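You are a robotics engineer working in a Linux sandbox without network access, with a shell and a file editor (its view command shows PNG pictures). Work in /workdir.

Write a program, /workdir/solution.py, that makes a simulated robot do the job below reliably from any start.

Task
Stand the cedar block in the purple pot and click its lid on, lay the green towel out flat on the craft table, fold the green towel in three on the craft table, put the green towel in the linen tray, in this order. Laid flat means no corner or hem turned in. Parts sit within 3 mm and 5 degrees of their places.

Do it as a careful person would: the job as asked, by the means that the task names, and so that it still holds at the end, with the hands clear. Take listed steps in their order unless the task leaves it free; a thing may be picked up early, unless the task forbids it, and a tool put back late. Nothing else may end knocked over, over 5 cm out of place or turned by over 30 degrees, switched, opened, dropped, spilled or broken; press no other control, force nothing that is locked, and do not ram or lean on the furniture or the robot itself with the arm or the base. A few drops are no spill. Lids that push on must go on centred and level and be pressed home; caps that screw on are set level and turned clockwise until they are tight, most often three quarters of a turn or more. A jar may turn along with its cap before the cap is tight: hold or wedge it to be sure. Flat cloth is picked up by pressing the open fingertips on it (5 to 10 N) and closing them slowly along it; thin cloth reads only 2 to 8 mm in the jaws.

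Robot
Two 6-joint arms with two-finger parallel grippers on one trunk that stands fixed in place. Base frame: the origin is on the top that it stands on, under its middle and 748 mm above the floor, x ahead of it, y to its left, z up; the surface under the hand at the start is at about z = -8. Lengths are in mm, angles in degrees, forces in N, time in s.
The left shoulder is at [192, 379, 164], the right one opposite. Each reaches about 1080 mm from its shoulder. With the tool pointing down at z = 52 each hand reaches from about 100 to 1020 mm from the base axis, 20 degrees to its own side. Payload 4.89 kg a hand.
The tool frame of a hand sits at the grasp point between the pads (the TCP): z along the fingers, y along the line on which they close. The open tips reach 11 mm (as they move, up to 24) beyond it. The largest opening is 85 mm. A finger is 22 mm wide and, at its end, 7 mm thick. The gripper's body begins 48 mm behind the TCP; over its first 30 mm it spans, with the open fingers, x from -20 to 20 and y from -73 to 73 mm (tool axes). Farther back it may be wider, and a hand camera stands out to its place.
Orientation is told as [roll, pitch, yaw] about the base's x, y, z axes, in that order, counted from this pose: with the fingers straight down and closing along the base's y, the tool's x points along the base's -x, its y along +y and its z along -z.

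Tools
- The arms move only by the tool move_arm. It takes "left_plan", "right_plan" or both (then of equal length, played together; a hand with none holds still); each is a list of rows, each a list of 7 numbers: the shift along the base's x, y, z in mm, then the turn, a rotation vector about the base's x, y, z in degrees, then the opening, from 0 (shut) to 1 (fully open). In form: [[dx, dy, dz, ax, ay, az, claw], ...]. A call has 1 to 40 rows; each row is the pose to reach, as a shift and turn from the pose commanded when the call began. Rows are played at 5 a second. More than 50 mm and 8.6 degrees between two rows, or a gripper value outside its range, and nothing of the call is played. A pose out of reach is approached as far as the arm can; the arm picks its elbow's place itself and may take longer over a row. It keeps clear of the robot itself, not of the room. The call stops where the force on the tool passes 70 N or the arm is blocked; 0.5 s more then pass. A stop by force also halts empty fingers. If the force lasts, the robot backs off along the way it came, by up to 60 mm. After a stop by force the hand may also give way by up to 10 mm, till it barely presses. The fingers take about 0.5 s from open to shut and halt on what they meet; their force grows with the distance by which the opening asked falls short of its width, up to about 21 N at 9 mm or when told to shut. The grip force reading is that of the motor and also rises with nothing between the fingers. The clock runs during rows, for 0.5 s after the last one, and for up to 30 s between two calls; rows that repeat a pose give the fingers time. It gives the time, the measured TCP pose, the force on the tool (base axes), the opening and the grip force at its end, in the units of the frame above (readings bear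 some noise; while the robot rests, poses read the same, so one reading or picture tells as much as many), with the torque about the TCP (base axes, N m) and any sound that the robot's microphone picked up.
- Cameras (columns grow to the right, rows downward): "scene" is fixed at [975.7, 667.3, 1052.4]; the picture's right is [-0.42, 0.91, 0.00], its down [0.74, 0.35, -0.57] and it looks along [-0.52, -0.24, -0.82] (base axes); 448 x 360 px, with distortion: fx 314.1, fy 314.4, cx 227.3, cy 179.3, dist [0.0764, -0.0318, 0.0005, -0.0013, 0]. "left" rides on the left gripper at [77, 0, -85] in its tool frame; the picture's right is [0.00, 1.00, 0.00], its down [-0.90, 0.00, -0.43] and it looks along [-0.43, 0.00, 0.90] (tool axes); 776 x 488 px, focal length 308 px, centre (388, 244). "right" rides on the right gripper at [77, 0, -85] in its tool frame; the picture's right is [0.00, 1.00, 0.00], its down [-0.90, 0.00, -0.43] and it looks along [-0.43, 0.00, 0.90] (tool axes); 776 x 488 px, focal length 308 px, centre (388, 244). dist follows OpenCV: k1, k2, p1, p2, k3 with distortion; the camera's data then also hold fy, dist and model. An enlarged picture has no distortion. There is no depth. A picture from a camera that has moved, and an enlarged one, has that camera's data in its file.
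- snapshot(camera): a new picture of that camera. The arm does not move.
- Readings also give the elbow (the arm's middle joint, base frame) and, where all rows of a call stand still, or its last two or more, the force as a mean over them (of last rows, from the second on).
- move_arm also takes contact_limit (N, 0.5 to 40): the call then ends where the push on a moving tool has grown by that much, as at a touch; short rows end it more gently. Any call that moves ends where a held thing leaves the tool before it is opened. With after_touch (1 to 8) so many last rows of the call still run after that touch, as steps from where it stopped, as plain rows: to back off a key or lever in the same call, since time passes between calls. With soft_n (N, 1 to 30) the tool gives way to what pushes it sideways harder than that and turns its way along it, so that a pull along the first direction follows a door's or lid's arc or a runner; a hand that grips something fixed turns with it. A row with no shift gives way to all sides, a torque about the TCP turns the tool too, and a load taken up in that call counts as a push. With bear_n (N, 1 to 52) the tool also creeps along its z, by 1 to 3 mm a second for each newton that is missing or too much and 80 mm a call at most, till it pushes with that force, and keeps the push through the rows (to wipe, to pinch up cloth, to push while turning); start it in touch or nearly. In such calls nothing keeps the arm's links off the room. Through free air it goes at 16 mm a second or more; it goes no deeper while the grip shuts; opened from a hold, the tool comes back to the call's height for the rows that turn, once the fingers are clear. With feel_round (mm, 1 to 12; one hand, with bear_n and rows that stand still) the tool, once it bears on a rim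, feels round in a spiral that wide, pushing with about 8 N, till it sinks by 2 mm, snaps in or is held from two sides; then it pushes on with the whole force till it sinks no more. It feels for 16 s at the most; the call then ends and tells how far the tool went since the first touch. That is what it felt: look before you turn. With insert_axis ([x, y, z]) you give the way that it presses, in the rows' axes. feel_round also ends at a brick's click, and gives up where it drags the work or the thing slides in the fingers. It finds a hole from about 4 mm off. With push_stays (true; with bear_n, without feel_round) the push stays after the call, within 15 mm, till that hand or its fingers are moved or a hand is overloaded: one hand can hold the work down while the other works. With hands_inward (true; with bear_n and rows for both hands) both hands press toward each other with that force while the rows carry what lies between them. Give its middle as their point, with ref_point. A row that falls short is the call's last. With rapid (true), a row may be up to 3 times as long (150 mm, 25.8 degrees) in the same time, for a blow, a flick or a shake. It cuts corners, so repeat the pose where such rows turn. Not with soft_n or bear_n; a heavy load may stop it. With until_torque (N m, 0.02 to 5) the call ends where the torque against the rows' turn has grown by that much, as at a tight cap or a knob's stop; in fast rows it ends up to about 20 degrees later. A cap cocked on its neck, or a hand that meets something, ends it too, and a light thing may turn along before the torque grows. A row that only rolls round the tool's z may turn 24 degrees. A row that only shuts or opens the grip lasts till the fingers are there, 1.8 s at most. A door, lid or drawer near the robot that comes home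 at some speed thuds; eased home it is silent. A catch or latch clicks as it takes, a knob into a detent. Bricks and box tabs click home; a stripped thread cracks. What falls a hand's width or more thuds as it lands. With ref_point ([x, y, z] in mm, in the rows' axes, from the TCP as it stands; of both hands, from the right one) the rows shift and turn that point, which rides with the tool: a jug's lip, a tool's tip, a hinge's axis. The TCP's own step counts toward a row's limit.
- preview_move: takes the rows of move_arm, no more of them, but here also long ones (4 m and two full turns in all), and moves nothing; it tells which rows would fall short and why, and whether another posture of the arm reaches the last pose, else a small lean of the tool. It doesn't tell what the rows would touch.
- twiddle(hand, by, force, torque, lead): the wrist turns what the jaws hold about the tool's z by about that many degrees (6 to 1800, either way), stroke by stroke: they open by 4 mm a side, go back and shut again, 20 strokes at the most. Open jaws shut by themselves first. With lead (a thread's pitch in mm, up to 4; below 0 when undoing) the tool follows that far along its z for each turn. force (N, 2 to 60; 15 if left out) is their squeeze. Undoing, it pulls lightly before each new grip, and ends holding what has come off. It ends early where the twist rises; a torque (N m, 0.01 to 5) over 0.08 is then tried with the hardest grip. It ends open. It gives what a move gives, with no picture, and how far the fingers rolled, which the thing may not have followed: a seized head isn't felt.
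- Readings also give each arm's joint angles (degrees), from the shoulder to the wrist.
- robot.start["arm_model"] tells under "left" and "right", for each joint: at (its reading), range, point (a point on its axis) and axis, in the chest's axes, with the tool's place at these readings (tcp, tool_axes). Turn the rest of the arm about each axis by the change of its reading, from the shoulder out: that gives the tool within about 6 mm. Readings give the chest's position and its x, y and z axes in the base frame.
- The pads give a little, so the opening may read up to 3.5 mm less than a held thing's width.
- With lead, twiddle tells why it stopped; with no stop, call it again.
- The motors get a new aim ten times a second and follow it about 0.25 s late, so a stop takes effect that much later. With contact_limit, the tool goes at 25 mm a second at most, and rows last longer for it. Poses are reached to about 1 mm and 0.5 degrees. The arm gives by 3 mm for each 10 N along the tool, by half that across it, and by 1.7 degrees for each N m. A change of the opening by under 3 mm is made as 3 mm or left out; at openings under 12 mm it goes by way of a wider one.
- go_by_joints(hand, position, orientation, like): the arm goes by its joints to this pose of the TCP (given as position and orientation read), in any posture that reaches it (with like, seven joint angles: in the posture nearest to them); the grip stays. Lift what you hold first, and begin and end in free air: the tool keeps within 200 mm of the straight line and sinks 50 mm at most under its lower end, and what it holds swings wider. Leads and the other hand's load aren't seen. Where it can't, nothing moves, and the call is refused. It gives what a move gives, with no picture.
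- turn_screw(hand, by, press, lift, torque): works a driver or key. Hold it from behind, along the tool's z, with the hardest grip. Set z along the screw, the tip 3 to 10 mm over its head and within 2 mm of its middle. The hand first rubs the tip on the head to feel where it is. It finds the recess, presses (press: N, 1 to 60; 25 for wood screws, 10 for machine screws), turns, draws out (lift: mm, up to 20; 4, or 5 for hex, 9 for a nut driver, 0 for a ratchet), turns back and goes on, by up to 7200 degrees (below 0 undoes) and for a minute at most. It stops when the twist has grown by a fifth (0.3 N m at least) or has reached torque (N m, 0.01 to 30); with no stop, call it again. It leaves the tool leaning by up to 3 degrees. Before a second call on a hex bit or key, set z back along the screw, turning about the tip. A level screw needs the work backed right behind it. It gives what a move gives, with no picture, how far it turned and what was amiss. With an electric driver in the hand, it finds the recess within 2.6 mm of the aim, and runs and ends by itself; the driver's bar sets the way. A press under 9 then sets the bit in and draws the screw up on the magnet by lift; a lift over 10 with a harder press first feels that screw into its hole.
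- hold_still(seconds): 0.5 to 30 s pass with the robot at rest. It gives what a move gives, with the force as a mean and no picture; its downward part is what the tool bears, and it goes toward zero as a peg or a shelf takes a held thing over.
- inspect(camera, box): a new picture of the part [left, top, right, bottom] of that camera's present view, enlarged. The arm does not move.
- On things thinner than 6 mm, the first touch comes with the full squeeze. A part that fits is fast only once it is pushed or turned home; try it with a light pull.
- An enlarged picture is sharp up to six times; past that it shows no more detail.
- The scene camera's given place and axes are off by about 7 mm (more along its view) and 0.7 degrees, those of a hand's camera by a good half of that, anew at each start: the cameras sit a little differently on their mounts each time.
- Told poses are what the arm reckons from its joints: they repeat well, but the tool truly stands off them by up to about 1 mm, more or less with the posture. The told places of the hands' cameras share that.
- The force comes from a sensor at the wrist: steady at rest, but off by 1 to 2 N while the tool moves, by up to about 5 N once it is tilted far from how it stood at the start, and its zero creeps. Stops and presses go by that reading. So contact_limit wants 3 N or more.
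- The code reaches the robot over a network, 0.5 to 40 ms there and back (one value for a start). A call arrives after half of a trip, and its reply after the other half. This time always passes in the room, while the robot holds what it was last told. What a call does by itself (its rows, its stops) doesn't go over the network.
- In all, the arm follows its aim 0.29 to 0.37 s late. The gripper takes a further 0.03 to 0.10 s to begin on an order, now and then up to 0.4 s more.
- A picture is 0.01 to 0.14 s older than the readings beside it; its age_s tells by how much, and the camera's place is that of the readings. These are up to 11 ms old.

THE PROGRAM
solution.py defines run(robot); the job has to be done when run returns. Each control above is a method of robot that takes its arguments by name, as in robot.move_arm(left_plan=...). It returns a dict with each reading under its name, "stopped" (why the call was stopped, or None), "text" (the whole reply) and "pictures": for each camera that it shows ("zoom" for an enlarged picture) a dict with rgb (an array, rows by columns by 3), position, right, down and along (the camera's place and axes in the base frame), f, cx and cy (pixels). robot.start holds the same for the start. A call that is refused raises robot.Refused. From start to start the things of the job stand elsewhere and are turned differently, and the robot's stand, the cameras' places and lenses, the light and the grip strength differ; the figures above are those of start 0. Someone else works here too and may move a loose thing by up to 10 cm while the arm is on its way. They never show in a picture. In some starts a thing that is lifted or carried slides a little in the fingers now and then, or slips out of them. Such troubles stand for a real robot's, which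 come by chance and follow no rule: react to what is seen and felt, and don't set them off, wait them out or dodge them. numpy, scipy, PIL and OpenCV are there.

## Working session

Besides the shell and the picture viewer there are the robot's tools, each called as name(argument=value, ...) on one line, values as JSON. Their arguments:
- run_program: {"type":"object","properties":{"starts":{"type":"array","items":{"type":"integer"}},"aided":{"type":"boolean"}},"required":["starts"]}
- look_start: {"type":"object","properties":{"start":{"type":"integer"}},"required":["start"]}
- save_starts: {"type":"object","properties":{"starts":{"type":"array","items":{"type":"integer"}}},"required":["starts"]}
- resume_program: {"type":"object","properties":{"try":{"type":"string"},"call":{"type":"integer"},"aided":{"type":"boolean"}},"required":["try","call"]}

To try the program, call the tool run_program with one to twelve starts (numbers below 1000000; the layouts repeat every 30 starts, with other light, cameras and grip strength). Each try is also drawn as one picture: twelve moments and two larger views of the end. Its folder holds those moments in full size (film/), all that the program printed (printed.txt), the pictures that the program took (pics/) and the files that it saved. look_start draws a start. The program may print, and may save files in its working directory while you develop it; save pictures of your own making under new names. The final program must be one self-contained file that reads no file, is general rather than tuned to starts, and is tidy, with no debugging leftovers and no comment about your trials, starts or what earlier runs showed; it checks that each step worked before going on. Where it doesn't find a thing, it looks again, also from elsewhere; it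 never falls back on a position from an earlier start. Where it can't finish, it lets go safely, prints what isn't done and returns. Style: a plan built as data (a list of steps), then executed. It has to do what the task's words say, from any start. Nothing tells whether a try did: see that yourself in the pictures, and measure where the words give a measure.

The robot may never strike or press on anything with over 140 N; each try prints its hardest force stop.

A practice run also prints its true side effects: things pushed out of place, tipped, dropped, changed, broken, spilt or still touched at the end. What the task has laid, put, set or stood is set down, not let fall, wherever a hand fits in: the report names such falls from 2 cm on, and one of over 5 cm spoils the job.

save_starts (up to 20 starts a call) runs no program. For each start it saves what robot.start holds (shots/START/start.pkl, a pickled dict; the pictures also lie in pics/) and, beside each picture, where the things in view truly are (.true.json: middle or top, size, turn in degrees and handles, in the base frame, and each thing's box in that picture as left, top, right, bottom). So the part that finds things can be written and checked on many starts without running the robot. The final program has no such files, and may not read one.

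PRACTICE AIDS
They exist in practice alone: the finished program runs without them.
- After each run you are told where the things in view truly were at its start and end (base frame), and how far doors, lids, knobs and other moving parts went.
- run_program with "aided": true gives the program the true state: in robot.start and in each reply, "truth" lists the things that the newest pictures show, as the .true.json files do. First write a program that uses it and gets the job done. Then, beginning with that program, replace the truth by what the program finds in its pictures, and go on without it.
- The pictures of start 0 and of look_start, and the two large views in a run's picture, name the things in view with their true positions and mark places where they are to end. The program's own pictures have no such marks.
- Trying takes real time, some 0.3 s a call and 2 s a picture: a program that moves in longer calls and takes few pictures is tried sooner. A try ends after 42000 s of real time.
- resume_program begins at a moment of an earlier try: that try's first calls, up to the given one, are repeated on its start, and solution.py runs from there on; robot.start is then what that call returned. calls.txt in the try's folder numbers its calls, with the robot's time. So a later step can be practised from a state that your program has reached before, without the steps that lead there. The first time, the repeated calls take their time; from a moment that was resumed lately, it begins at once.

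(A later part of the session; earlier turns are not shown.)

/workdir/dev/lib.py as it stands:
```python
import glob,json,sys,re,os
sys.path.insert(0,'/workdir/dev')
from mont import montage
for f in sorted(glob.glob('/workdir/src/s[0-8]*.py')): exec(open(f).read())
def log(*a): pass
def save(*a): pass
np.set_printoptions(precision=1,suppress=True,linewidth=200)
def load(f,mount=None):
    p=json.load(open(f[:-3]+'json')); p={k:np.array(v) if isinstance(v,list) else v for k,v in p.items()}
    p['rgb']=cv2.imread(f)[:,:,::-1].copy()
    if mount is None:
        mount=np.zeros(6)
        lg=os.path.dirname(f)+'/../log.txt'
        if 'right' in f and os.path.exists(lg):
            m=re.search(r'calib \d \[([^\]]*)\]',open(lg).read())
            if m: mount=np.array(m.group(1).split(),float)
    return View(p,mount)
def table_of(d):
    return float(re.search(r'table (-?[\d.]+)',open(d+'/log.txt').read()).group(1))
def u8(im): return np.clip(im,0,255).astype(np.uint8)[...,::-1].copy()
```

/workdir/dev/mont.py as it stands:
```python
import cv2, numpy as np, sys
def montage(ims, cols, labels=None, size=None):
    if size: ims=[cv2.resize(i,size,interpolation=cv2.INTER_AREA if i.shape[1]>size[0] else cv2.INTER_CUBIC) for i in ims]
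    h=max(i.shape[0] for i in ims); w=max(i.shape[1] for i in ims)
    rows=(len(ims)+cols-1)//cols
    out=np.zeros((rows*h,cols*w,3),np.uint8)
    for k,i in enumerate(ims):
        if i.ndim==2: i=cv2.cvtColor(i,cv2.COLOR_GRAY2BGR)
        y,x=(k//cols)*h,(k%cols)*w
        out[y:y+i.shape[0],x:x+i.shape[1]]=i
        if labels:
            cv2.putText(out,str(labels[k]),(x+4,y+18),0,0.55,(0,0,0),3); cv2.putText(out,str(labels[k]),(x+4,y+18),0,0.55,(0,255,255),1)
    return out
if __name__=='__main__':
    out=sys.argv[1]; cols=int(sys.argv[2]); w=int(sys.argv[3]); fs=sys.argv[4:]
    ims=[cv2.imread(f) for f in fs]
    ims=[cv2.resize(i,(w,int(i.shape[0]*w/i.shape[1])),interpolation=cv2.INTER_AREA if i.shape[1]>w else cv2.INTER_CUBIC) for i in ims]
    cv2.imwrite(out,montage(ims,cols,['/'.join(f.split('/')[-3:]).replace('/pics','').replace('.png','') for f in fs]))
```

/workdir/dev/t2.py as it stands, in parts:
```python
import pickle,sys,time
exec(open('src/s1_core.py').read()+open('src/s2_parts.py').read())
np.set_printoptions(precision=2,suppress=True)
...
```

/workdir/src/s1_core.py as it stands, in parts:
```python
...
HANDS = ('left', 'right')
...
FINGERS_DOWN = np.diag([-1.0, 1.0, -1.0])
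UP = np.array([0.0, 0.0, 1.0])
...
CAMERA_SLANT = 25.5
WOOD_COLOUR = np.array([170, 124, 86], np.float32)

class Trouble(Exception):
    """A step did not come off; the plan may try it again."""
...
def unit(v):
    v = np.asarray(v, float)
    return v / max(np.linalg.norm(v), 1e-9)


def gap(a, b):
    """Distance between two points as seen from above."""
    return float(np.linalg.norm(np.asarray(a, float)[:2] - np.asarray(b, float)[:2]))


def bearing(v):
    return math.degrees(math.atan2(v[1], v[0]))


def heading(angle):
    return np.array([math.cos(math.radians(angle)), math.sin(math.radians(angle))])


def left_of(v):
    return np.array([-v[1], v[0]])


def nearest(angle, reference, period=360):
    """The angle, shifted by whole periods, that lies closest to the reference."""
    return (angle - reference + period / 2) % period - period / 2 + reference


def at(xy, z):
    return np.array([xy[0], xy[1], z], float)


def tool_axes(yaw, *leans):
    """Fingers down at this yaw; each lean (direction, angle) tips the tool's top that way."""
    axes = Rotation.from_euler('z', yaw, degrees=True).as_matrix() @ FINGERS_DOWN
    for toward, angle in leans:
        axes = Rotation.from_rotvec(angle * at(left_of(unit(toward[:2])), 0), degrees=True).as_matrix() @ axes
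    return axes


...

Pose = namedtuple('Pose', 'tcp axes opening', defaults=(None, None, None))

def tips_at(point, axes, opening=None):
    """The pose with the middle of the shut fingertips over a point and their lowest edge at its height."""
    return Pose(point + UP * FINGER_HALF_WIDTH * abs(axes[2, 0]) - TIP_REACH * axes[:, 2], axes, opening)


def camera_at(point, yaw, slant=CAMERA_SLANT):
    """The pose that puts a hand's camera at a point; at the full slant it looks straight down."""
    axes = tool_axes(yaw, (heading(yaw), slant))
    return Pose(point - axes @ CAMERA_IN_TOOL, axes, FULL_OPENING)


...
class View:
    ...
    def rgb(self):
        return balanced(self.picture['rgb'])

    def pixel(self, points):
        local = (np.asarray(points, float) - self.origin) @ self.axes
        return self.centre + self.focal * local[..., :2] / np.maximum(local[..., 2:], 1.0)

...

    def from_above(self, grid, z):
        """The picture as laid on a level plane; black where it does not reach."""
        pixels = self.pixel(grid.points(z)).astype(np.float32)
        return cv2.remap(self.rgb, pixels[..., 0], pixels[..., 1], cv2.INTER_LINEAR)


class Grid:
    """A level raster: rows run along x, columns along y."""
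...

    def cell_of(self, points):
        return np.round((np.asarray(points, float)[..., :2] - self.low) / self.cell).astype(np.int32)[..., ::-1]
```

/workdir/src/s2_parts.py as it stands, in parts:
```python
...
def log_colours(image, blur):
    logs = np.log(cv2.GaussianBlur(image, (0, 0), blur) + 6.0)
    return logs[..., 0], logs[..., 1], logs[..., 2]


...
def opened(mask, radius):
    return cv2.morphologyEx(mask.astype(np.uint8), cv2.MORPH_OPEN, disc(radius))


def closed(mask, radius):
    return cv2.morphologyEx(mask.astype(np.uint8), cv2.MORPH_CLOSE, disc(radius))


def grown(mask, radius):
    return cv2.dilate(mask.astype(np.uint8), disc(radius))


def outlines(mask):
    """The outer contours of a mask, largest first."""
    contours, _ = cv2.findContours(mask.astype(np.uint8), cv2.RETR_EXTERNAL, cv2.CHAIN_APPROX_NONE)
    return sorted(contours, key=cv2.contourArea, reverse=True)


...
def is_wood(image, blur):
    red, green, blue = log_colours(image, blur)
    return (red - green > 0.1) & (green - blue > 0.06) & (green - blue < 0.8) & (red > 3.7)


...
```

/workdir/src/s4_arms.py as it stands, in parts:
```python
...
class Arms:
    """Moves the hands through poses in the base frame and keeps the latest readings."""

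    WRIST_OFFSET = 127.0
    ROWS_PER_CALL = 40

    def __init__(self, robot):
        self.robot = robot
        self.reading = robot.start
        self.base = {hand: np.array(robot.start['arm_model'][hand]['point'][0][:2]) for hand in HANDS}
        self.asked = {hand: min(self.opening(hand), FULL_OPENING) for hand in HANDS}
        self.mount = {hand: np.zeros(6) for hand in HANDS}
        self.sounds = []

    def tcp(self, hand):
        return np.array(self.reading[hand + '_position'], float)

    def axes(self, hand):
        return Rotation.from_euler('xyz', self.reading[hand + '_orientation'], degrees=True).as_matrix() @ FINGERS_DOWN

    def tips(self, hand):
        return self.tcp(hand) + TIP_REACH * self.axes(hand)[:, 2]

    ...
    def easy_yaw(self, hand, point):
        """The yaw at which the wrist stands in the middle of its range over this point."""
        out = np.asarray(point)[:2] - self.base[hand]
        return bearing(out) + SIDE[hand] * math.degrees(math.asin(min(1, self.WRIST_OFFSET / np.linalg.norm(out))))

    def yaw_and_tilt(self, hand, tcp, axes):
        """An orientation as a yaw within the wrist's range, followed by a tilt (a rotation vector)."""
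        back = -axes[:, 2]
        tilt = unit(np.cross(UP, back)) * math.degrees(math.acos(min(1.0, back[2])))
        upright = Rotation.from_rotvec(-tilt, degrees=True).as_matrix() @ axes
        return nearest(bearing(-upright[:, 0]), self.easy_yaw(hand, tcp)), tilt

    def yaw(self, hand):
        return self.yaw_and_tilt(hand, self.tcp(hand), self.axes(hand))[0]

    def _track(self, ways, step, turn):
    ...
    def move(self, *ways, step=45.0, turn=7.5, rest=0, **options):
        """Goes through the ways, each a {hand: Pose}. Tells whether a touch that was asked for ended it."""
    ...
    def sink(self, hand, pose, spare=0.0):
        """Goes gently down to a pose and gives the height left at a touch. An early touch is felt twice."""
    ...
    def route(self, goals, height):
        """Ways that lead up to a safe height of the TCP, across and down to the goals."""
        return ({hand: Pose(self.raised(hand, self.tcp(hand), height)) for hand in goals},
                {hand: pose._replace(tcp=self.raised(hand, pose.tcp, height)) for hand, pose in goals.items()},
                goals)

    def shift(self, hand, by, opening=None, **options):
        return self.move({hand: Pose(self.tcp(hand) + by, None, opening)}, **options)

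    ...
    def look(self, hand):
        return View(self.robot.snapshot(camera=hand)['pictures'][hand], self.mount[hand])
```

View /workdir/view/a.png

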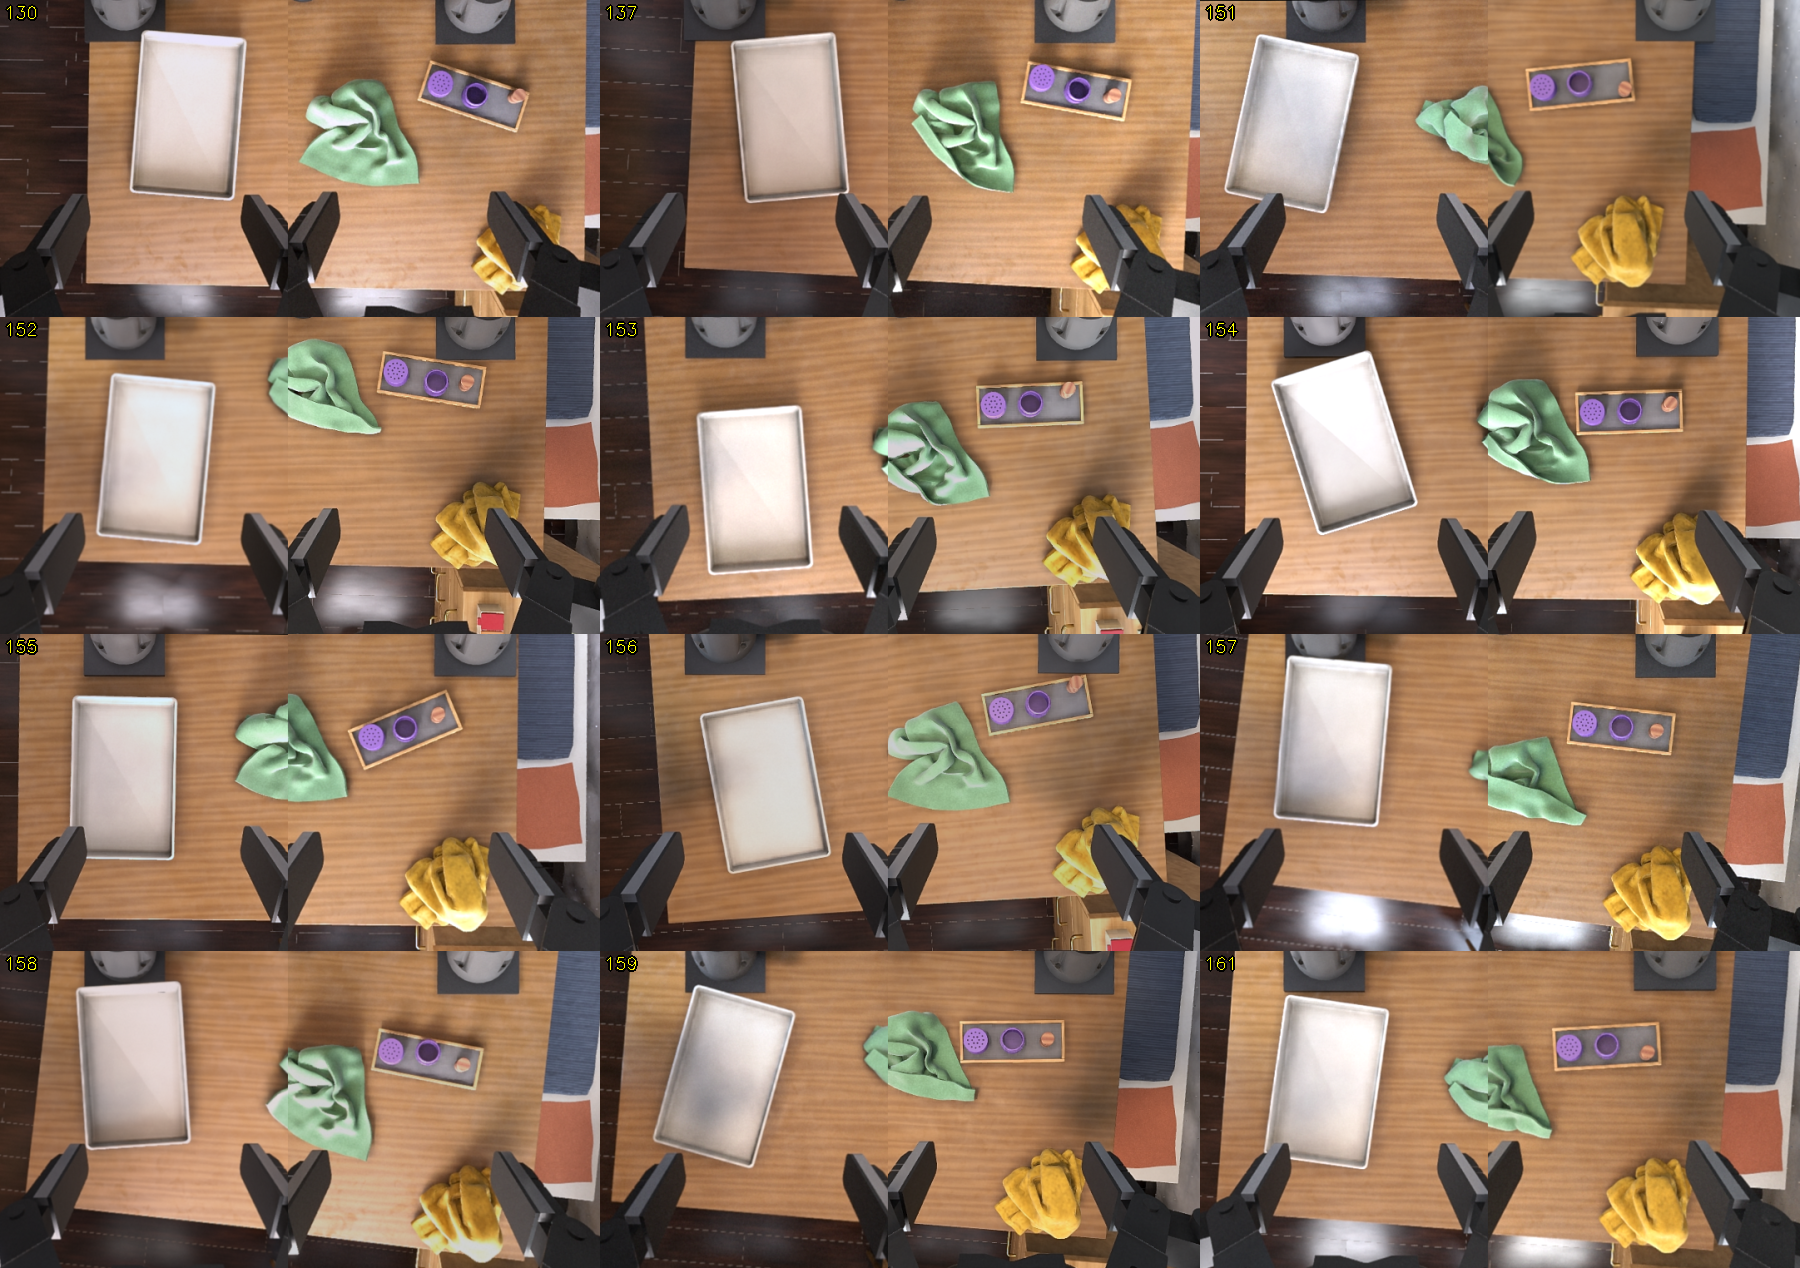

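```bash
cd /workdir && python3 - <<'E'
s=open('src/s1_core.py').read()
s=s.replace('''    def from_above(self, grid, z):
        """The picture as laid on a level plane; black where it does not reach."""
        pixels = self.pixel(grid.points(z)).astype(np.float32)
        return cv2.remap(self.rgb, pixels[..., 0], pixels[..., 1], cv2.INTER_LINEAR)
''','''    def from_above(self, grid, z, layer=None):
        """The picture, or a layer of its size, as laid on a level plane; zero where it does not reach."""
        pixels = np.clip(self.pixel(grid.points(z)), -9, 9999).astype(np.float32)
        source = self.rgb if layer is None else np.asarray(layer, np.float32)
        return cv2.remap(source, pixels[..., 0], pixels[..., 1], cv2.INTER_LINEAR)

    def visible(self, grid, z):
        """The cells of a level plane that the picture shows past the wide open fingers."""
        clear = np.ones(self.rgb.shape[:2], np.uint8)
        for side in (1, -1):
            cv2.fillPoly(clear, [np.int32(FINGER_SHADOW * (side, 1) + self.centre)], 0)
        return self.from_above(grid, z, clear) > 0.99
''')
s=s.replace("WOOD_COLOUR =","FINGER_SHADOW = np.array([(0, 190), (85, 190), (85, 32), (185, 32), (245, 110), (400, 130), (400, 260), (0, 260)])\nWOOD_COLOUR =",1)
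s=s.replace('''    def cell_of(self, points):
        return np.round((np.asarray(points, float)[..., :2] - self.low) / self.cell).astype(np.int32)[..., ::-1]
''','''    def cell_of(self, points):
        return np.round((np.asarray(points, float)[..., :2] - self.low) / self.cell).astype(np.int32)[..., ::-1]

    def read(self, layer, points):
        columns, rows = np.moveaxis(self.cell_of(points), -1, 0)
        return layer[np.clip(rows, 0, self.shape[0] - 1), np.clip(columns, 0, self.shape[1] - 1)]
''')
s=s.replace('''Pose = namedtuple(''','''class Box(namedtuple('Box', 'centre along length width')):
    """A rectangle on the table."""

    @classmethod
    def around(cls, points):
        """The smallest rectangle that holds the points; its long way points away from the robot."""
        centre, sides, angle = cv2.minAreaRect(np.float32(points))
        return cls(np.array(centre), heading(nearest(angle + 90 * (sides[1] > sides[0]), 0, 180)), max(sides), min(sides))

    @property
    def across(self):
        return left_of(self.along)

    def place(self, ahead, leftward=0.0):
        return self.centre + np.multiply.outer(ahead, self.along) + np.multiply.outer(leftward, self.across)

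    def local(self, points):
        return (np.asarray(points)[..., :2] - self.centre) @ np.column_stack([self.along, self.across])

    def holds(self, points, margin=0.0):
        return np.all(np.abs(self.local(points)) < np.array([self.length, self.width]) / 2 + margin, axis=-1)

    def corners(self):
        return self.place(np.array([1, 1, -1, -1]) * self.length / 2, np.array([-1, 1, 1, -1]) * self.width / 2)


Pose = namedtuple(''',1)
open('src/s1_core.py','w').write(s)

s=open('src/s4_arms.py').read()
s=s.replace('''        return nearest(bearing(-upright[:, 0]), self.easy_yaw(hand, tcp)), tilt
''','''        easy = self.easy_yaw(hand, tcp - self.WRIST_TO_TCP * axes[:, 2])
        return nearest(bearing(-upright[:, 0]), easy), tilt
''')
s=s.replace("    ROWS_PER_CALL = 40\n","    WRIST_LINK = 100.0\n    WRIST_TO_TCP = 242.0\n    ARM_LENGTH = 795.0\n    ROWS_PER_CALL = 40\n")
s=s.replace('''    def yaw(self, hand):
        return self.yaw_and_tilt(hand, self.tcp(hand), self.axes(hand))[0]
''','''    def reaching(self, hand, tips, axes, opening=None):
        """The pose for these fingertips, leaned toward the arm's foot as far as its length calls for."""
        shoulder = at(self.base[hand], self.reading['chest position'][2])
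        for lean in range(0, 60, 3):
            pose = tips_at(tips, tool_axes(0, (shoulder - tips, lean)) @ FINGERS_DOWN @ axes, opening)
            wrist = pose.tcp - self.WRIST_TO_TCP * pose.axes[:, 2]
            normal = at(heading(self.easy_yaw(hand, wrist) + 90), 0)
            arm = wrist + self.WRIST_LINK * unit(np.cross(normal, pose.axes[:, 2])) - shoulder
            if np.linalg.norm(np.cross(arm, normal)) < self.ARM_LENGTH:
                break
        return pose
''')
open('src/s4_arms.py','w').write(s)
E
cat > src/s3_cloth.py <<'E'
# ---------------------------------------------------------------- finding the towel, the tray and the table

TOWEL_LENGTH, TOWEL_WIDTH = 500.0, 300.0
TRAY_LENGTH, TRAY_WIDTH, TRAY_HEIGHT, TRAY_WALL = 366.0, 236.0, 35.0, 6.0
Corner = namedtuple('Corner', 'place inward angle index')


def towel_mask(view, grid, z):
    """Green cloth, with the glints on it that the camera has burnt out."""
    red, green, blue = log_colours(view.from_above(grid, z), 1.2 / grid.cell)
    cloth = opened((green - red > -0.04) & (2 * green - red - blue > 0.19) & (green > blue), 2 / grid.cell)
    burnt = view.from_above(grid, z, view.picture['rgb'][..., 1]) > 243
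    return cloth | (burnt & (green - blue < 0.2) & (green - red > -0.12) & grown(cloth, 6 / grid.cell))


class Outline:
    """The towel's silhouette from above."""

    SPACING = 2.0

    def __init__(self, points):
        points = points if cv2.contourArea(np.float32(points), oriented=True) > 0 else points[::-1]
        points = sum(np.roll(points, shift, 0) for shift in (-1, 0, 1)) / 3
        run = np.concatenate([[0], np.cumsum(np.linalg.norm(np.diff(points, axis=0), axis=1))])
        self.points = np.column_stack([np.interp(np.arange(0, run[-1], self.SPACING), run, p) for p in points.T])
        moments = cv2.moments(np.float32(self.points[:, None]))
        self.area = moments['m00']
        self.centre = np.array([moments['m10'], moments['m01']]) / self.area
        self.box = Box.around(self.points)

    @cached_property
    def corners(self):
        """The convex corners, anticlockwise."""
        span = int(36 / self.SPACING)
        ahead, behind = (np.roll(self.points, shift, 0) - self.points for shift in (-span, span))
        start = np.degrees(np.arctan2(ahead[:, 1], ahead[:, 0]))
        angle = (np.degrees(np.arctan2(behind[:, 1], behind[:, 0])) - start) % 360
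        sharpest = np.min([np.roll(angle, shift) for shift in range(-span, span + 1)], axis=0)
        return [Corner(self.points[i], heading(start[i] + angle[i] / 2), angle[i], i)
                for i in np.flatnonzero((angle == sharpest) & (angle < 145))]

    def bulge(self, first, second):
        """How far the outline strays from the straight line between two of its corners."""
        stretch = np.roll(self.points, -first.index, 0)[:(second.index - first.index) % len(self.points) + 1]
        return float(np.abs((stretch - first.place) @ left_of(unit(second.place - first.place))).max())

    def ends(self):
        """Pairs of square corners that span one of the towel's short hems."""
        square = [corner for corner in self.corners if abs(corner.angle - 92) < 20]
        return [(a, b) for a, b in zip(square, square[1:] + square[:1])
                if -22 < gap(a.place, b.place) - TOWEL_WIDTH < 14 and self.bulge(a, b) < 28]

    def quad(self):
        """The outline's four outermost points, toward the corners of its box."""
        local = self.box.local(self.points)
        return np.array([self.points[np.argmax(local @ way)] for way in ((1, -1), (1, 1), (-1, 1), (-1, -1))])

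    def flaw(self):
        """By how much the silhouette misses the whole flat towel: in a side, a diagonal or a dent."""
        quad = self.quad()
        spans = np.linalg.norm(quad[[0, 2, 1, 3, 0, 1]] - quad[[1, 3, 2, 0, 2, 3]], axis=1)
        whole = np.repeat([TOWEL_WIDTH, TOWEL_LENGTH, math.hypot(TOWEL_WIDTH, TOWEL_LENGTH)], 2)
        dent = max(abs(cv2.pointPolygonTest(np.float32(quad), tuple(map(float, p)), True)) for p in self.points[::3])
        log('flaw', spans, dent, self.area / TOWEL_WIDTH / TOWEL_LENGTH)
        return max((whole - spans).max(), dent)


def find_towel(views, grid, z):
    """The towel's outline from one or more views, and whether they show all of it."""
    seen = np.zeros(grid.shape, bool)
    cloth = np.zeros(grid.shape, bool)
    for view in views:
        fresh = view.visible(grid, z) & ~seen
        cloth |= fresh & towel_mask(view, grid, z).astype(bool)
        seen |= fresh
    contours = outlines(closed(cloth, 4 / grid.cell))
    if not contours or cv2.contourArea(contours[0]) * grid.cell ** 2 < 3000:
        return None, False
    outline = Outline(grid.place(contours[0][:, 0]))
    return outline, not grid.read(grown(~seen, 4 / grid.cell), outline.points).any()


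def is_pale(image):
    red, green, blue = log_colours(image, 1)
    return (blue > 4.75) & (red - blue < 0.4) & (np.abs(red + blue - 2 * green) < 0.15)


def find_tray(image, grid, on_table):
    """The box around the largest pale thing on the table, in an image laid at the height of the tray's rim."""
    contours = outlines(opened(closed(is_pale(image) & on_table, 8 / grid.cell), 3 / grid.cell))
    return Box.around(grid.place(contours[0][:, 0])) if contours else None


def find_table(image, seen, grid):
    """The table's top, from its far edge and its two sides. Its near end is where the raster begins."""
    red, green, blue = log_colours(image, 1)
    wood = opened(is_wood(image, 1) & (red + blue - 2 * green < 0.1) & (red > 4.4) & seen, 3)
    rim = grid.place(np.vstack(outlines(wood)[:2])[:, 0])
    rim = rim[~grid.read(grown(~seen, 4), rim).astype(bool)]

    def commonest(values):
        counts = np.convolve(np.bincount(np.int32(values - values.min())), np.ones(5), 'full')[2:-2]
        return counts.max(), values.min() + counts.argmax()

    far = rim[rim[:, 0] > 500]
    if len(far) < 50:
        raise Trouble("the table's far edge was not seen")
    along = heading(max(np.arange(-25, 25, 0.5), key=lambda angle: commonest(far @ heading(angle))[0]))
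    depth = commonest(far @ along)[1]
    right, left = np.percentile(rim[rim @ along < depth - 10] @ left_of(along), (2, 98))
    return Box(along * depth / 2 + left_of(along) * (left + right) / 2, along, depth, left - right)


E
cat > src/s5_scene.py <<'E'
# ---------------------------------------------------------------- the work place

TABLE_GRID = Grid((60, -800), (860, 800), 2.0)
SURVEY_CAMERAS = {'left': (420, 240, 505), 'right': (420, -300, 505)}
PARKED = {'left': (480, 330, 540), 'right': (480, -400, 400)}
SAFE_HEIGHT = 170.0
NEAREST_WORK = 135.0        # the hands meet the robot's mast if they work closer in than this


class Bench:
    """What is known of the table and of the things on it."""

    def __init__(self, arms):
        self.arms = arms
        self.table = 0.0
        self.views = {}
        self.top = self.tray = self.bare = self.free = None

    def on_table(self, place):
        return bool(self.top.holds(place, 10))

    def park(self, hand):
        pose = Pose(np.array(PARKED[hand], float), tool_axes(0))
        self.arms.move(*self.arms.route({hand: pose}, SAFE_HEIGHT))

    def survey(self):
        poses = {hand: camera_at(np.array(SURVEY_CAMERAS[hand], float), 0, 22) for hand in HANDS}
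        self.arms.move(*self.arms.route(poses, 300), rest=1)
        self.views = {hand: self.arms.look(hand) for hand in HANDS}
        self.draw_map()

    def mosaic(self, z):
        left, right = (self.views[hand] for hand in HANDS)
        by_left, by_right = left.visible(TABLE_GRID, z), right.visible(TABLE_GRID, z)
        use_left = by_left & (~by_right | (TABLE_GRID.points(z)[..., 1] > 0))
        image = np.where(use_left[..., None], left.from_above(TABLE_GRID, z), right.from_above(TABLE_GRID, z))
        return image, by_left | by_right

    def draw_map(self):
        """Notes the table, the tray, and how far each spot is from anything (bare) or anything but the towel (free)."""
        grid = TABLE_GRID
        image, seen = self.mosaic(self.table)
        self.top = self.top or find_table(image, seen, grid)
        inside = self.top.holds(grid.points(0))
        self.tray = find_tray(self.mosaic(self.table + TRAY_HEIGHT)[0], grid, inside) or self.tray
        wood = is_wood(image, 1)
        cloth = grown(np.any([towel_mask(view, grid, self.table) for view in self.views.values()], axis=0), 4)
        cloth = cv2.fillPoly(cloth, outlines(cloth), 1).astype(bool)
        self.bare, self.free = (cv2.distanceTransform(1 - opened(taken, 2), cv2.DIST_L2, 5) * grid.cell
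                                for taken in (~wood | ~inside, seen & inside & ~wood & ~cloth))

    def lane(self):
        """The roomiest place for the flat towel, lengthwise away from the robot."""
        def merit(box):
            corners = box.corners()
            rim = np.vstack([np.linspace(a, b, 12) for a, b in zip(corners, np.roll(corners, 1, 0))] + [box.centre])
            room = TABLE_GRID.read(self.free, rim).min()
            to_edge = self.top.length / 2 - self.top.local(corners)[:, 0].max()
            to_robot = corners[:, 0].min() - NEAREST_WORK
            return min(room, 70) + min(to_edge - 12, to_robot, 60) - 1.5 * abs(bearing(box.along)) - 0.03 * abs(box.centre[1])

        return max((Box(np.array([x, y], float), heading(angle), TOWEL_LENGTH, TOWEL_WIDTH)
                    for x in range(370, 490, 8) for y in range(-220, 221, 10) for angle in range(-16, 17, 4)), key=merit)

    def feel_table(self):
        """Finds the table's height by touching a bare spot of it."""
        arms = self.arms
        self.survey()
        away = np.linalg.norm(TABLE_GRID.points(0)[..., :2] - (450, -50), axis=2)
        spot = TABLE_GRID.place(cv2.minMaxLoc(np.minimum(self.bare, 90) - 0.15 * away)[3])
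        self.park('left')
        arms.move(*arms.route({'right': tips_at(at(spot, 25), tool_axes(0), 0)}, SAFE_HEIGHT))
        if arms.sink('right', tips_at(at(spot, -40), tool_axes(0))) < 2:
            raise Trouble('the table was not felt')
        self.table = arms.tips('right')[2]
        arms.shift('right', 60 * UP)


E
cat > dev/t4.py <<'E'
exec(open('dev/lib.py').read())
import time
ims=[];lab=[]
for d in sorted(glob.glob(sys.argv[1])):
    b=Bench(None); b.table=table_of(d); g=TABLE_GRID
    b.views={'left':load(d+'/pics/002_left.png'),'right':load(d+'/pics/003_right.png')}
    t=time.time(); b.draw_map(); L=b.lane(); t=time.time()-t
    im,seen=b.mosaic(b.table); im=im*np.where(b.free>0,1,0.6)[...,None]*np.where(seen,1,0.3)[...,None]; im=u8(im)
    for bx,c in((b.top,(0,0,255)),(b.tray,(255,0,0)),(L,(0,255,255))): cv2.polylines(im,[g.cell_of(bx.corners()).copy()],True,c,2)
    o,whole=find_towel(b.views.values(),g,b.table)
    cv2.polylines(im,[g.cell_of(o.points).copy()],True,(255,0,255),1)
    for c in o.corners: cv2.line(im,tuple(map(int,g.cell_of(c.place))),tuple(map(int,g.cell_of(c.place+30*c.inward))),(0,0,255),2)
    print(d[-3:],f'{t:.1f}',b.tray.centre,round(b.tray.length),round(b.tray.width),L.centre,round(bearing(L.along)),[round(c.angle) for c in o.corners],len(o.ends()))
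    ims.append(im); lab.append(d[-3:])
cv2.imwrite('view/a.png',montage(ims,3,lab,(600,300)))
E
python3 dev/t4.py 'runs/016_*'
```

```text
130 0.7 [ 342.1 -259.5] 371 266 [434.  80.] 0 [73, 139, 88, 97, 135] 0
137 0.6 [ 346.2 -259.9] 371 252 [426.  90.] 0 [116, 127, 91, 106] 0
151 0.7 [ 413.2 -500.6] 482 241 [ 426. -130.] 0 [123, 126, 31, 142, 132] 0
152 0.7 [ 400.4 -344.1] 371 241 [386.   0.] 0 [84, 130, 81, 140] 0
153 0.6 [ 481.6 -346.5] 393 242 [418. -10.] 0 [47, 94, 110, 143, 96, 128] 0
154 0.6 [ 361.7 -359.2] 372 264 [426.   0.] 0 [119, 106, 99, 97, 131] 0
155 0.6 [ 404.3 -418.1] 368 237 [434. -80.] 0 [102, 130, 86, 99, 132] 0
156 0.6 [ 417.  -310.9] 368 263 [426.  20.] 4 [77, 24, 87, 94, 109] 0
157 0.6 [ 296.5 -394.2] 424 240 [410. -40.] 0 [116, 73, 107] 0
158 0.6 [ 338.1 -395.4] 370 239 [418. -50.] 0 [88, 77, 94, 122] 1
159 0.6 [ 361.7 -416.8] 369 240 [410. -50.] 0 [101, 135, 78, 141] 0
161 0.6 [ 416.5 -431.6] 456 269 [426. -70.] 0 [109, 145, 73, 115] 0
```

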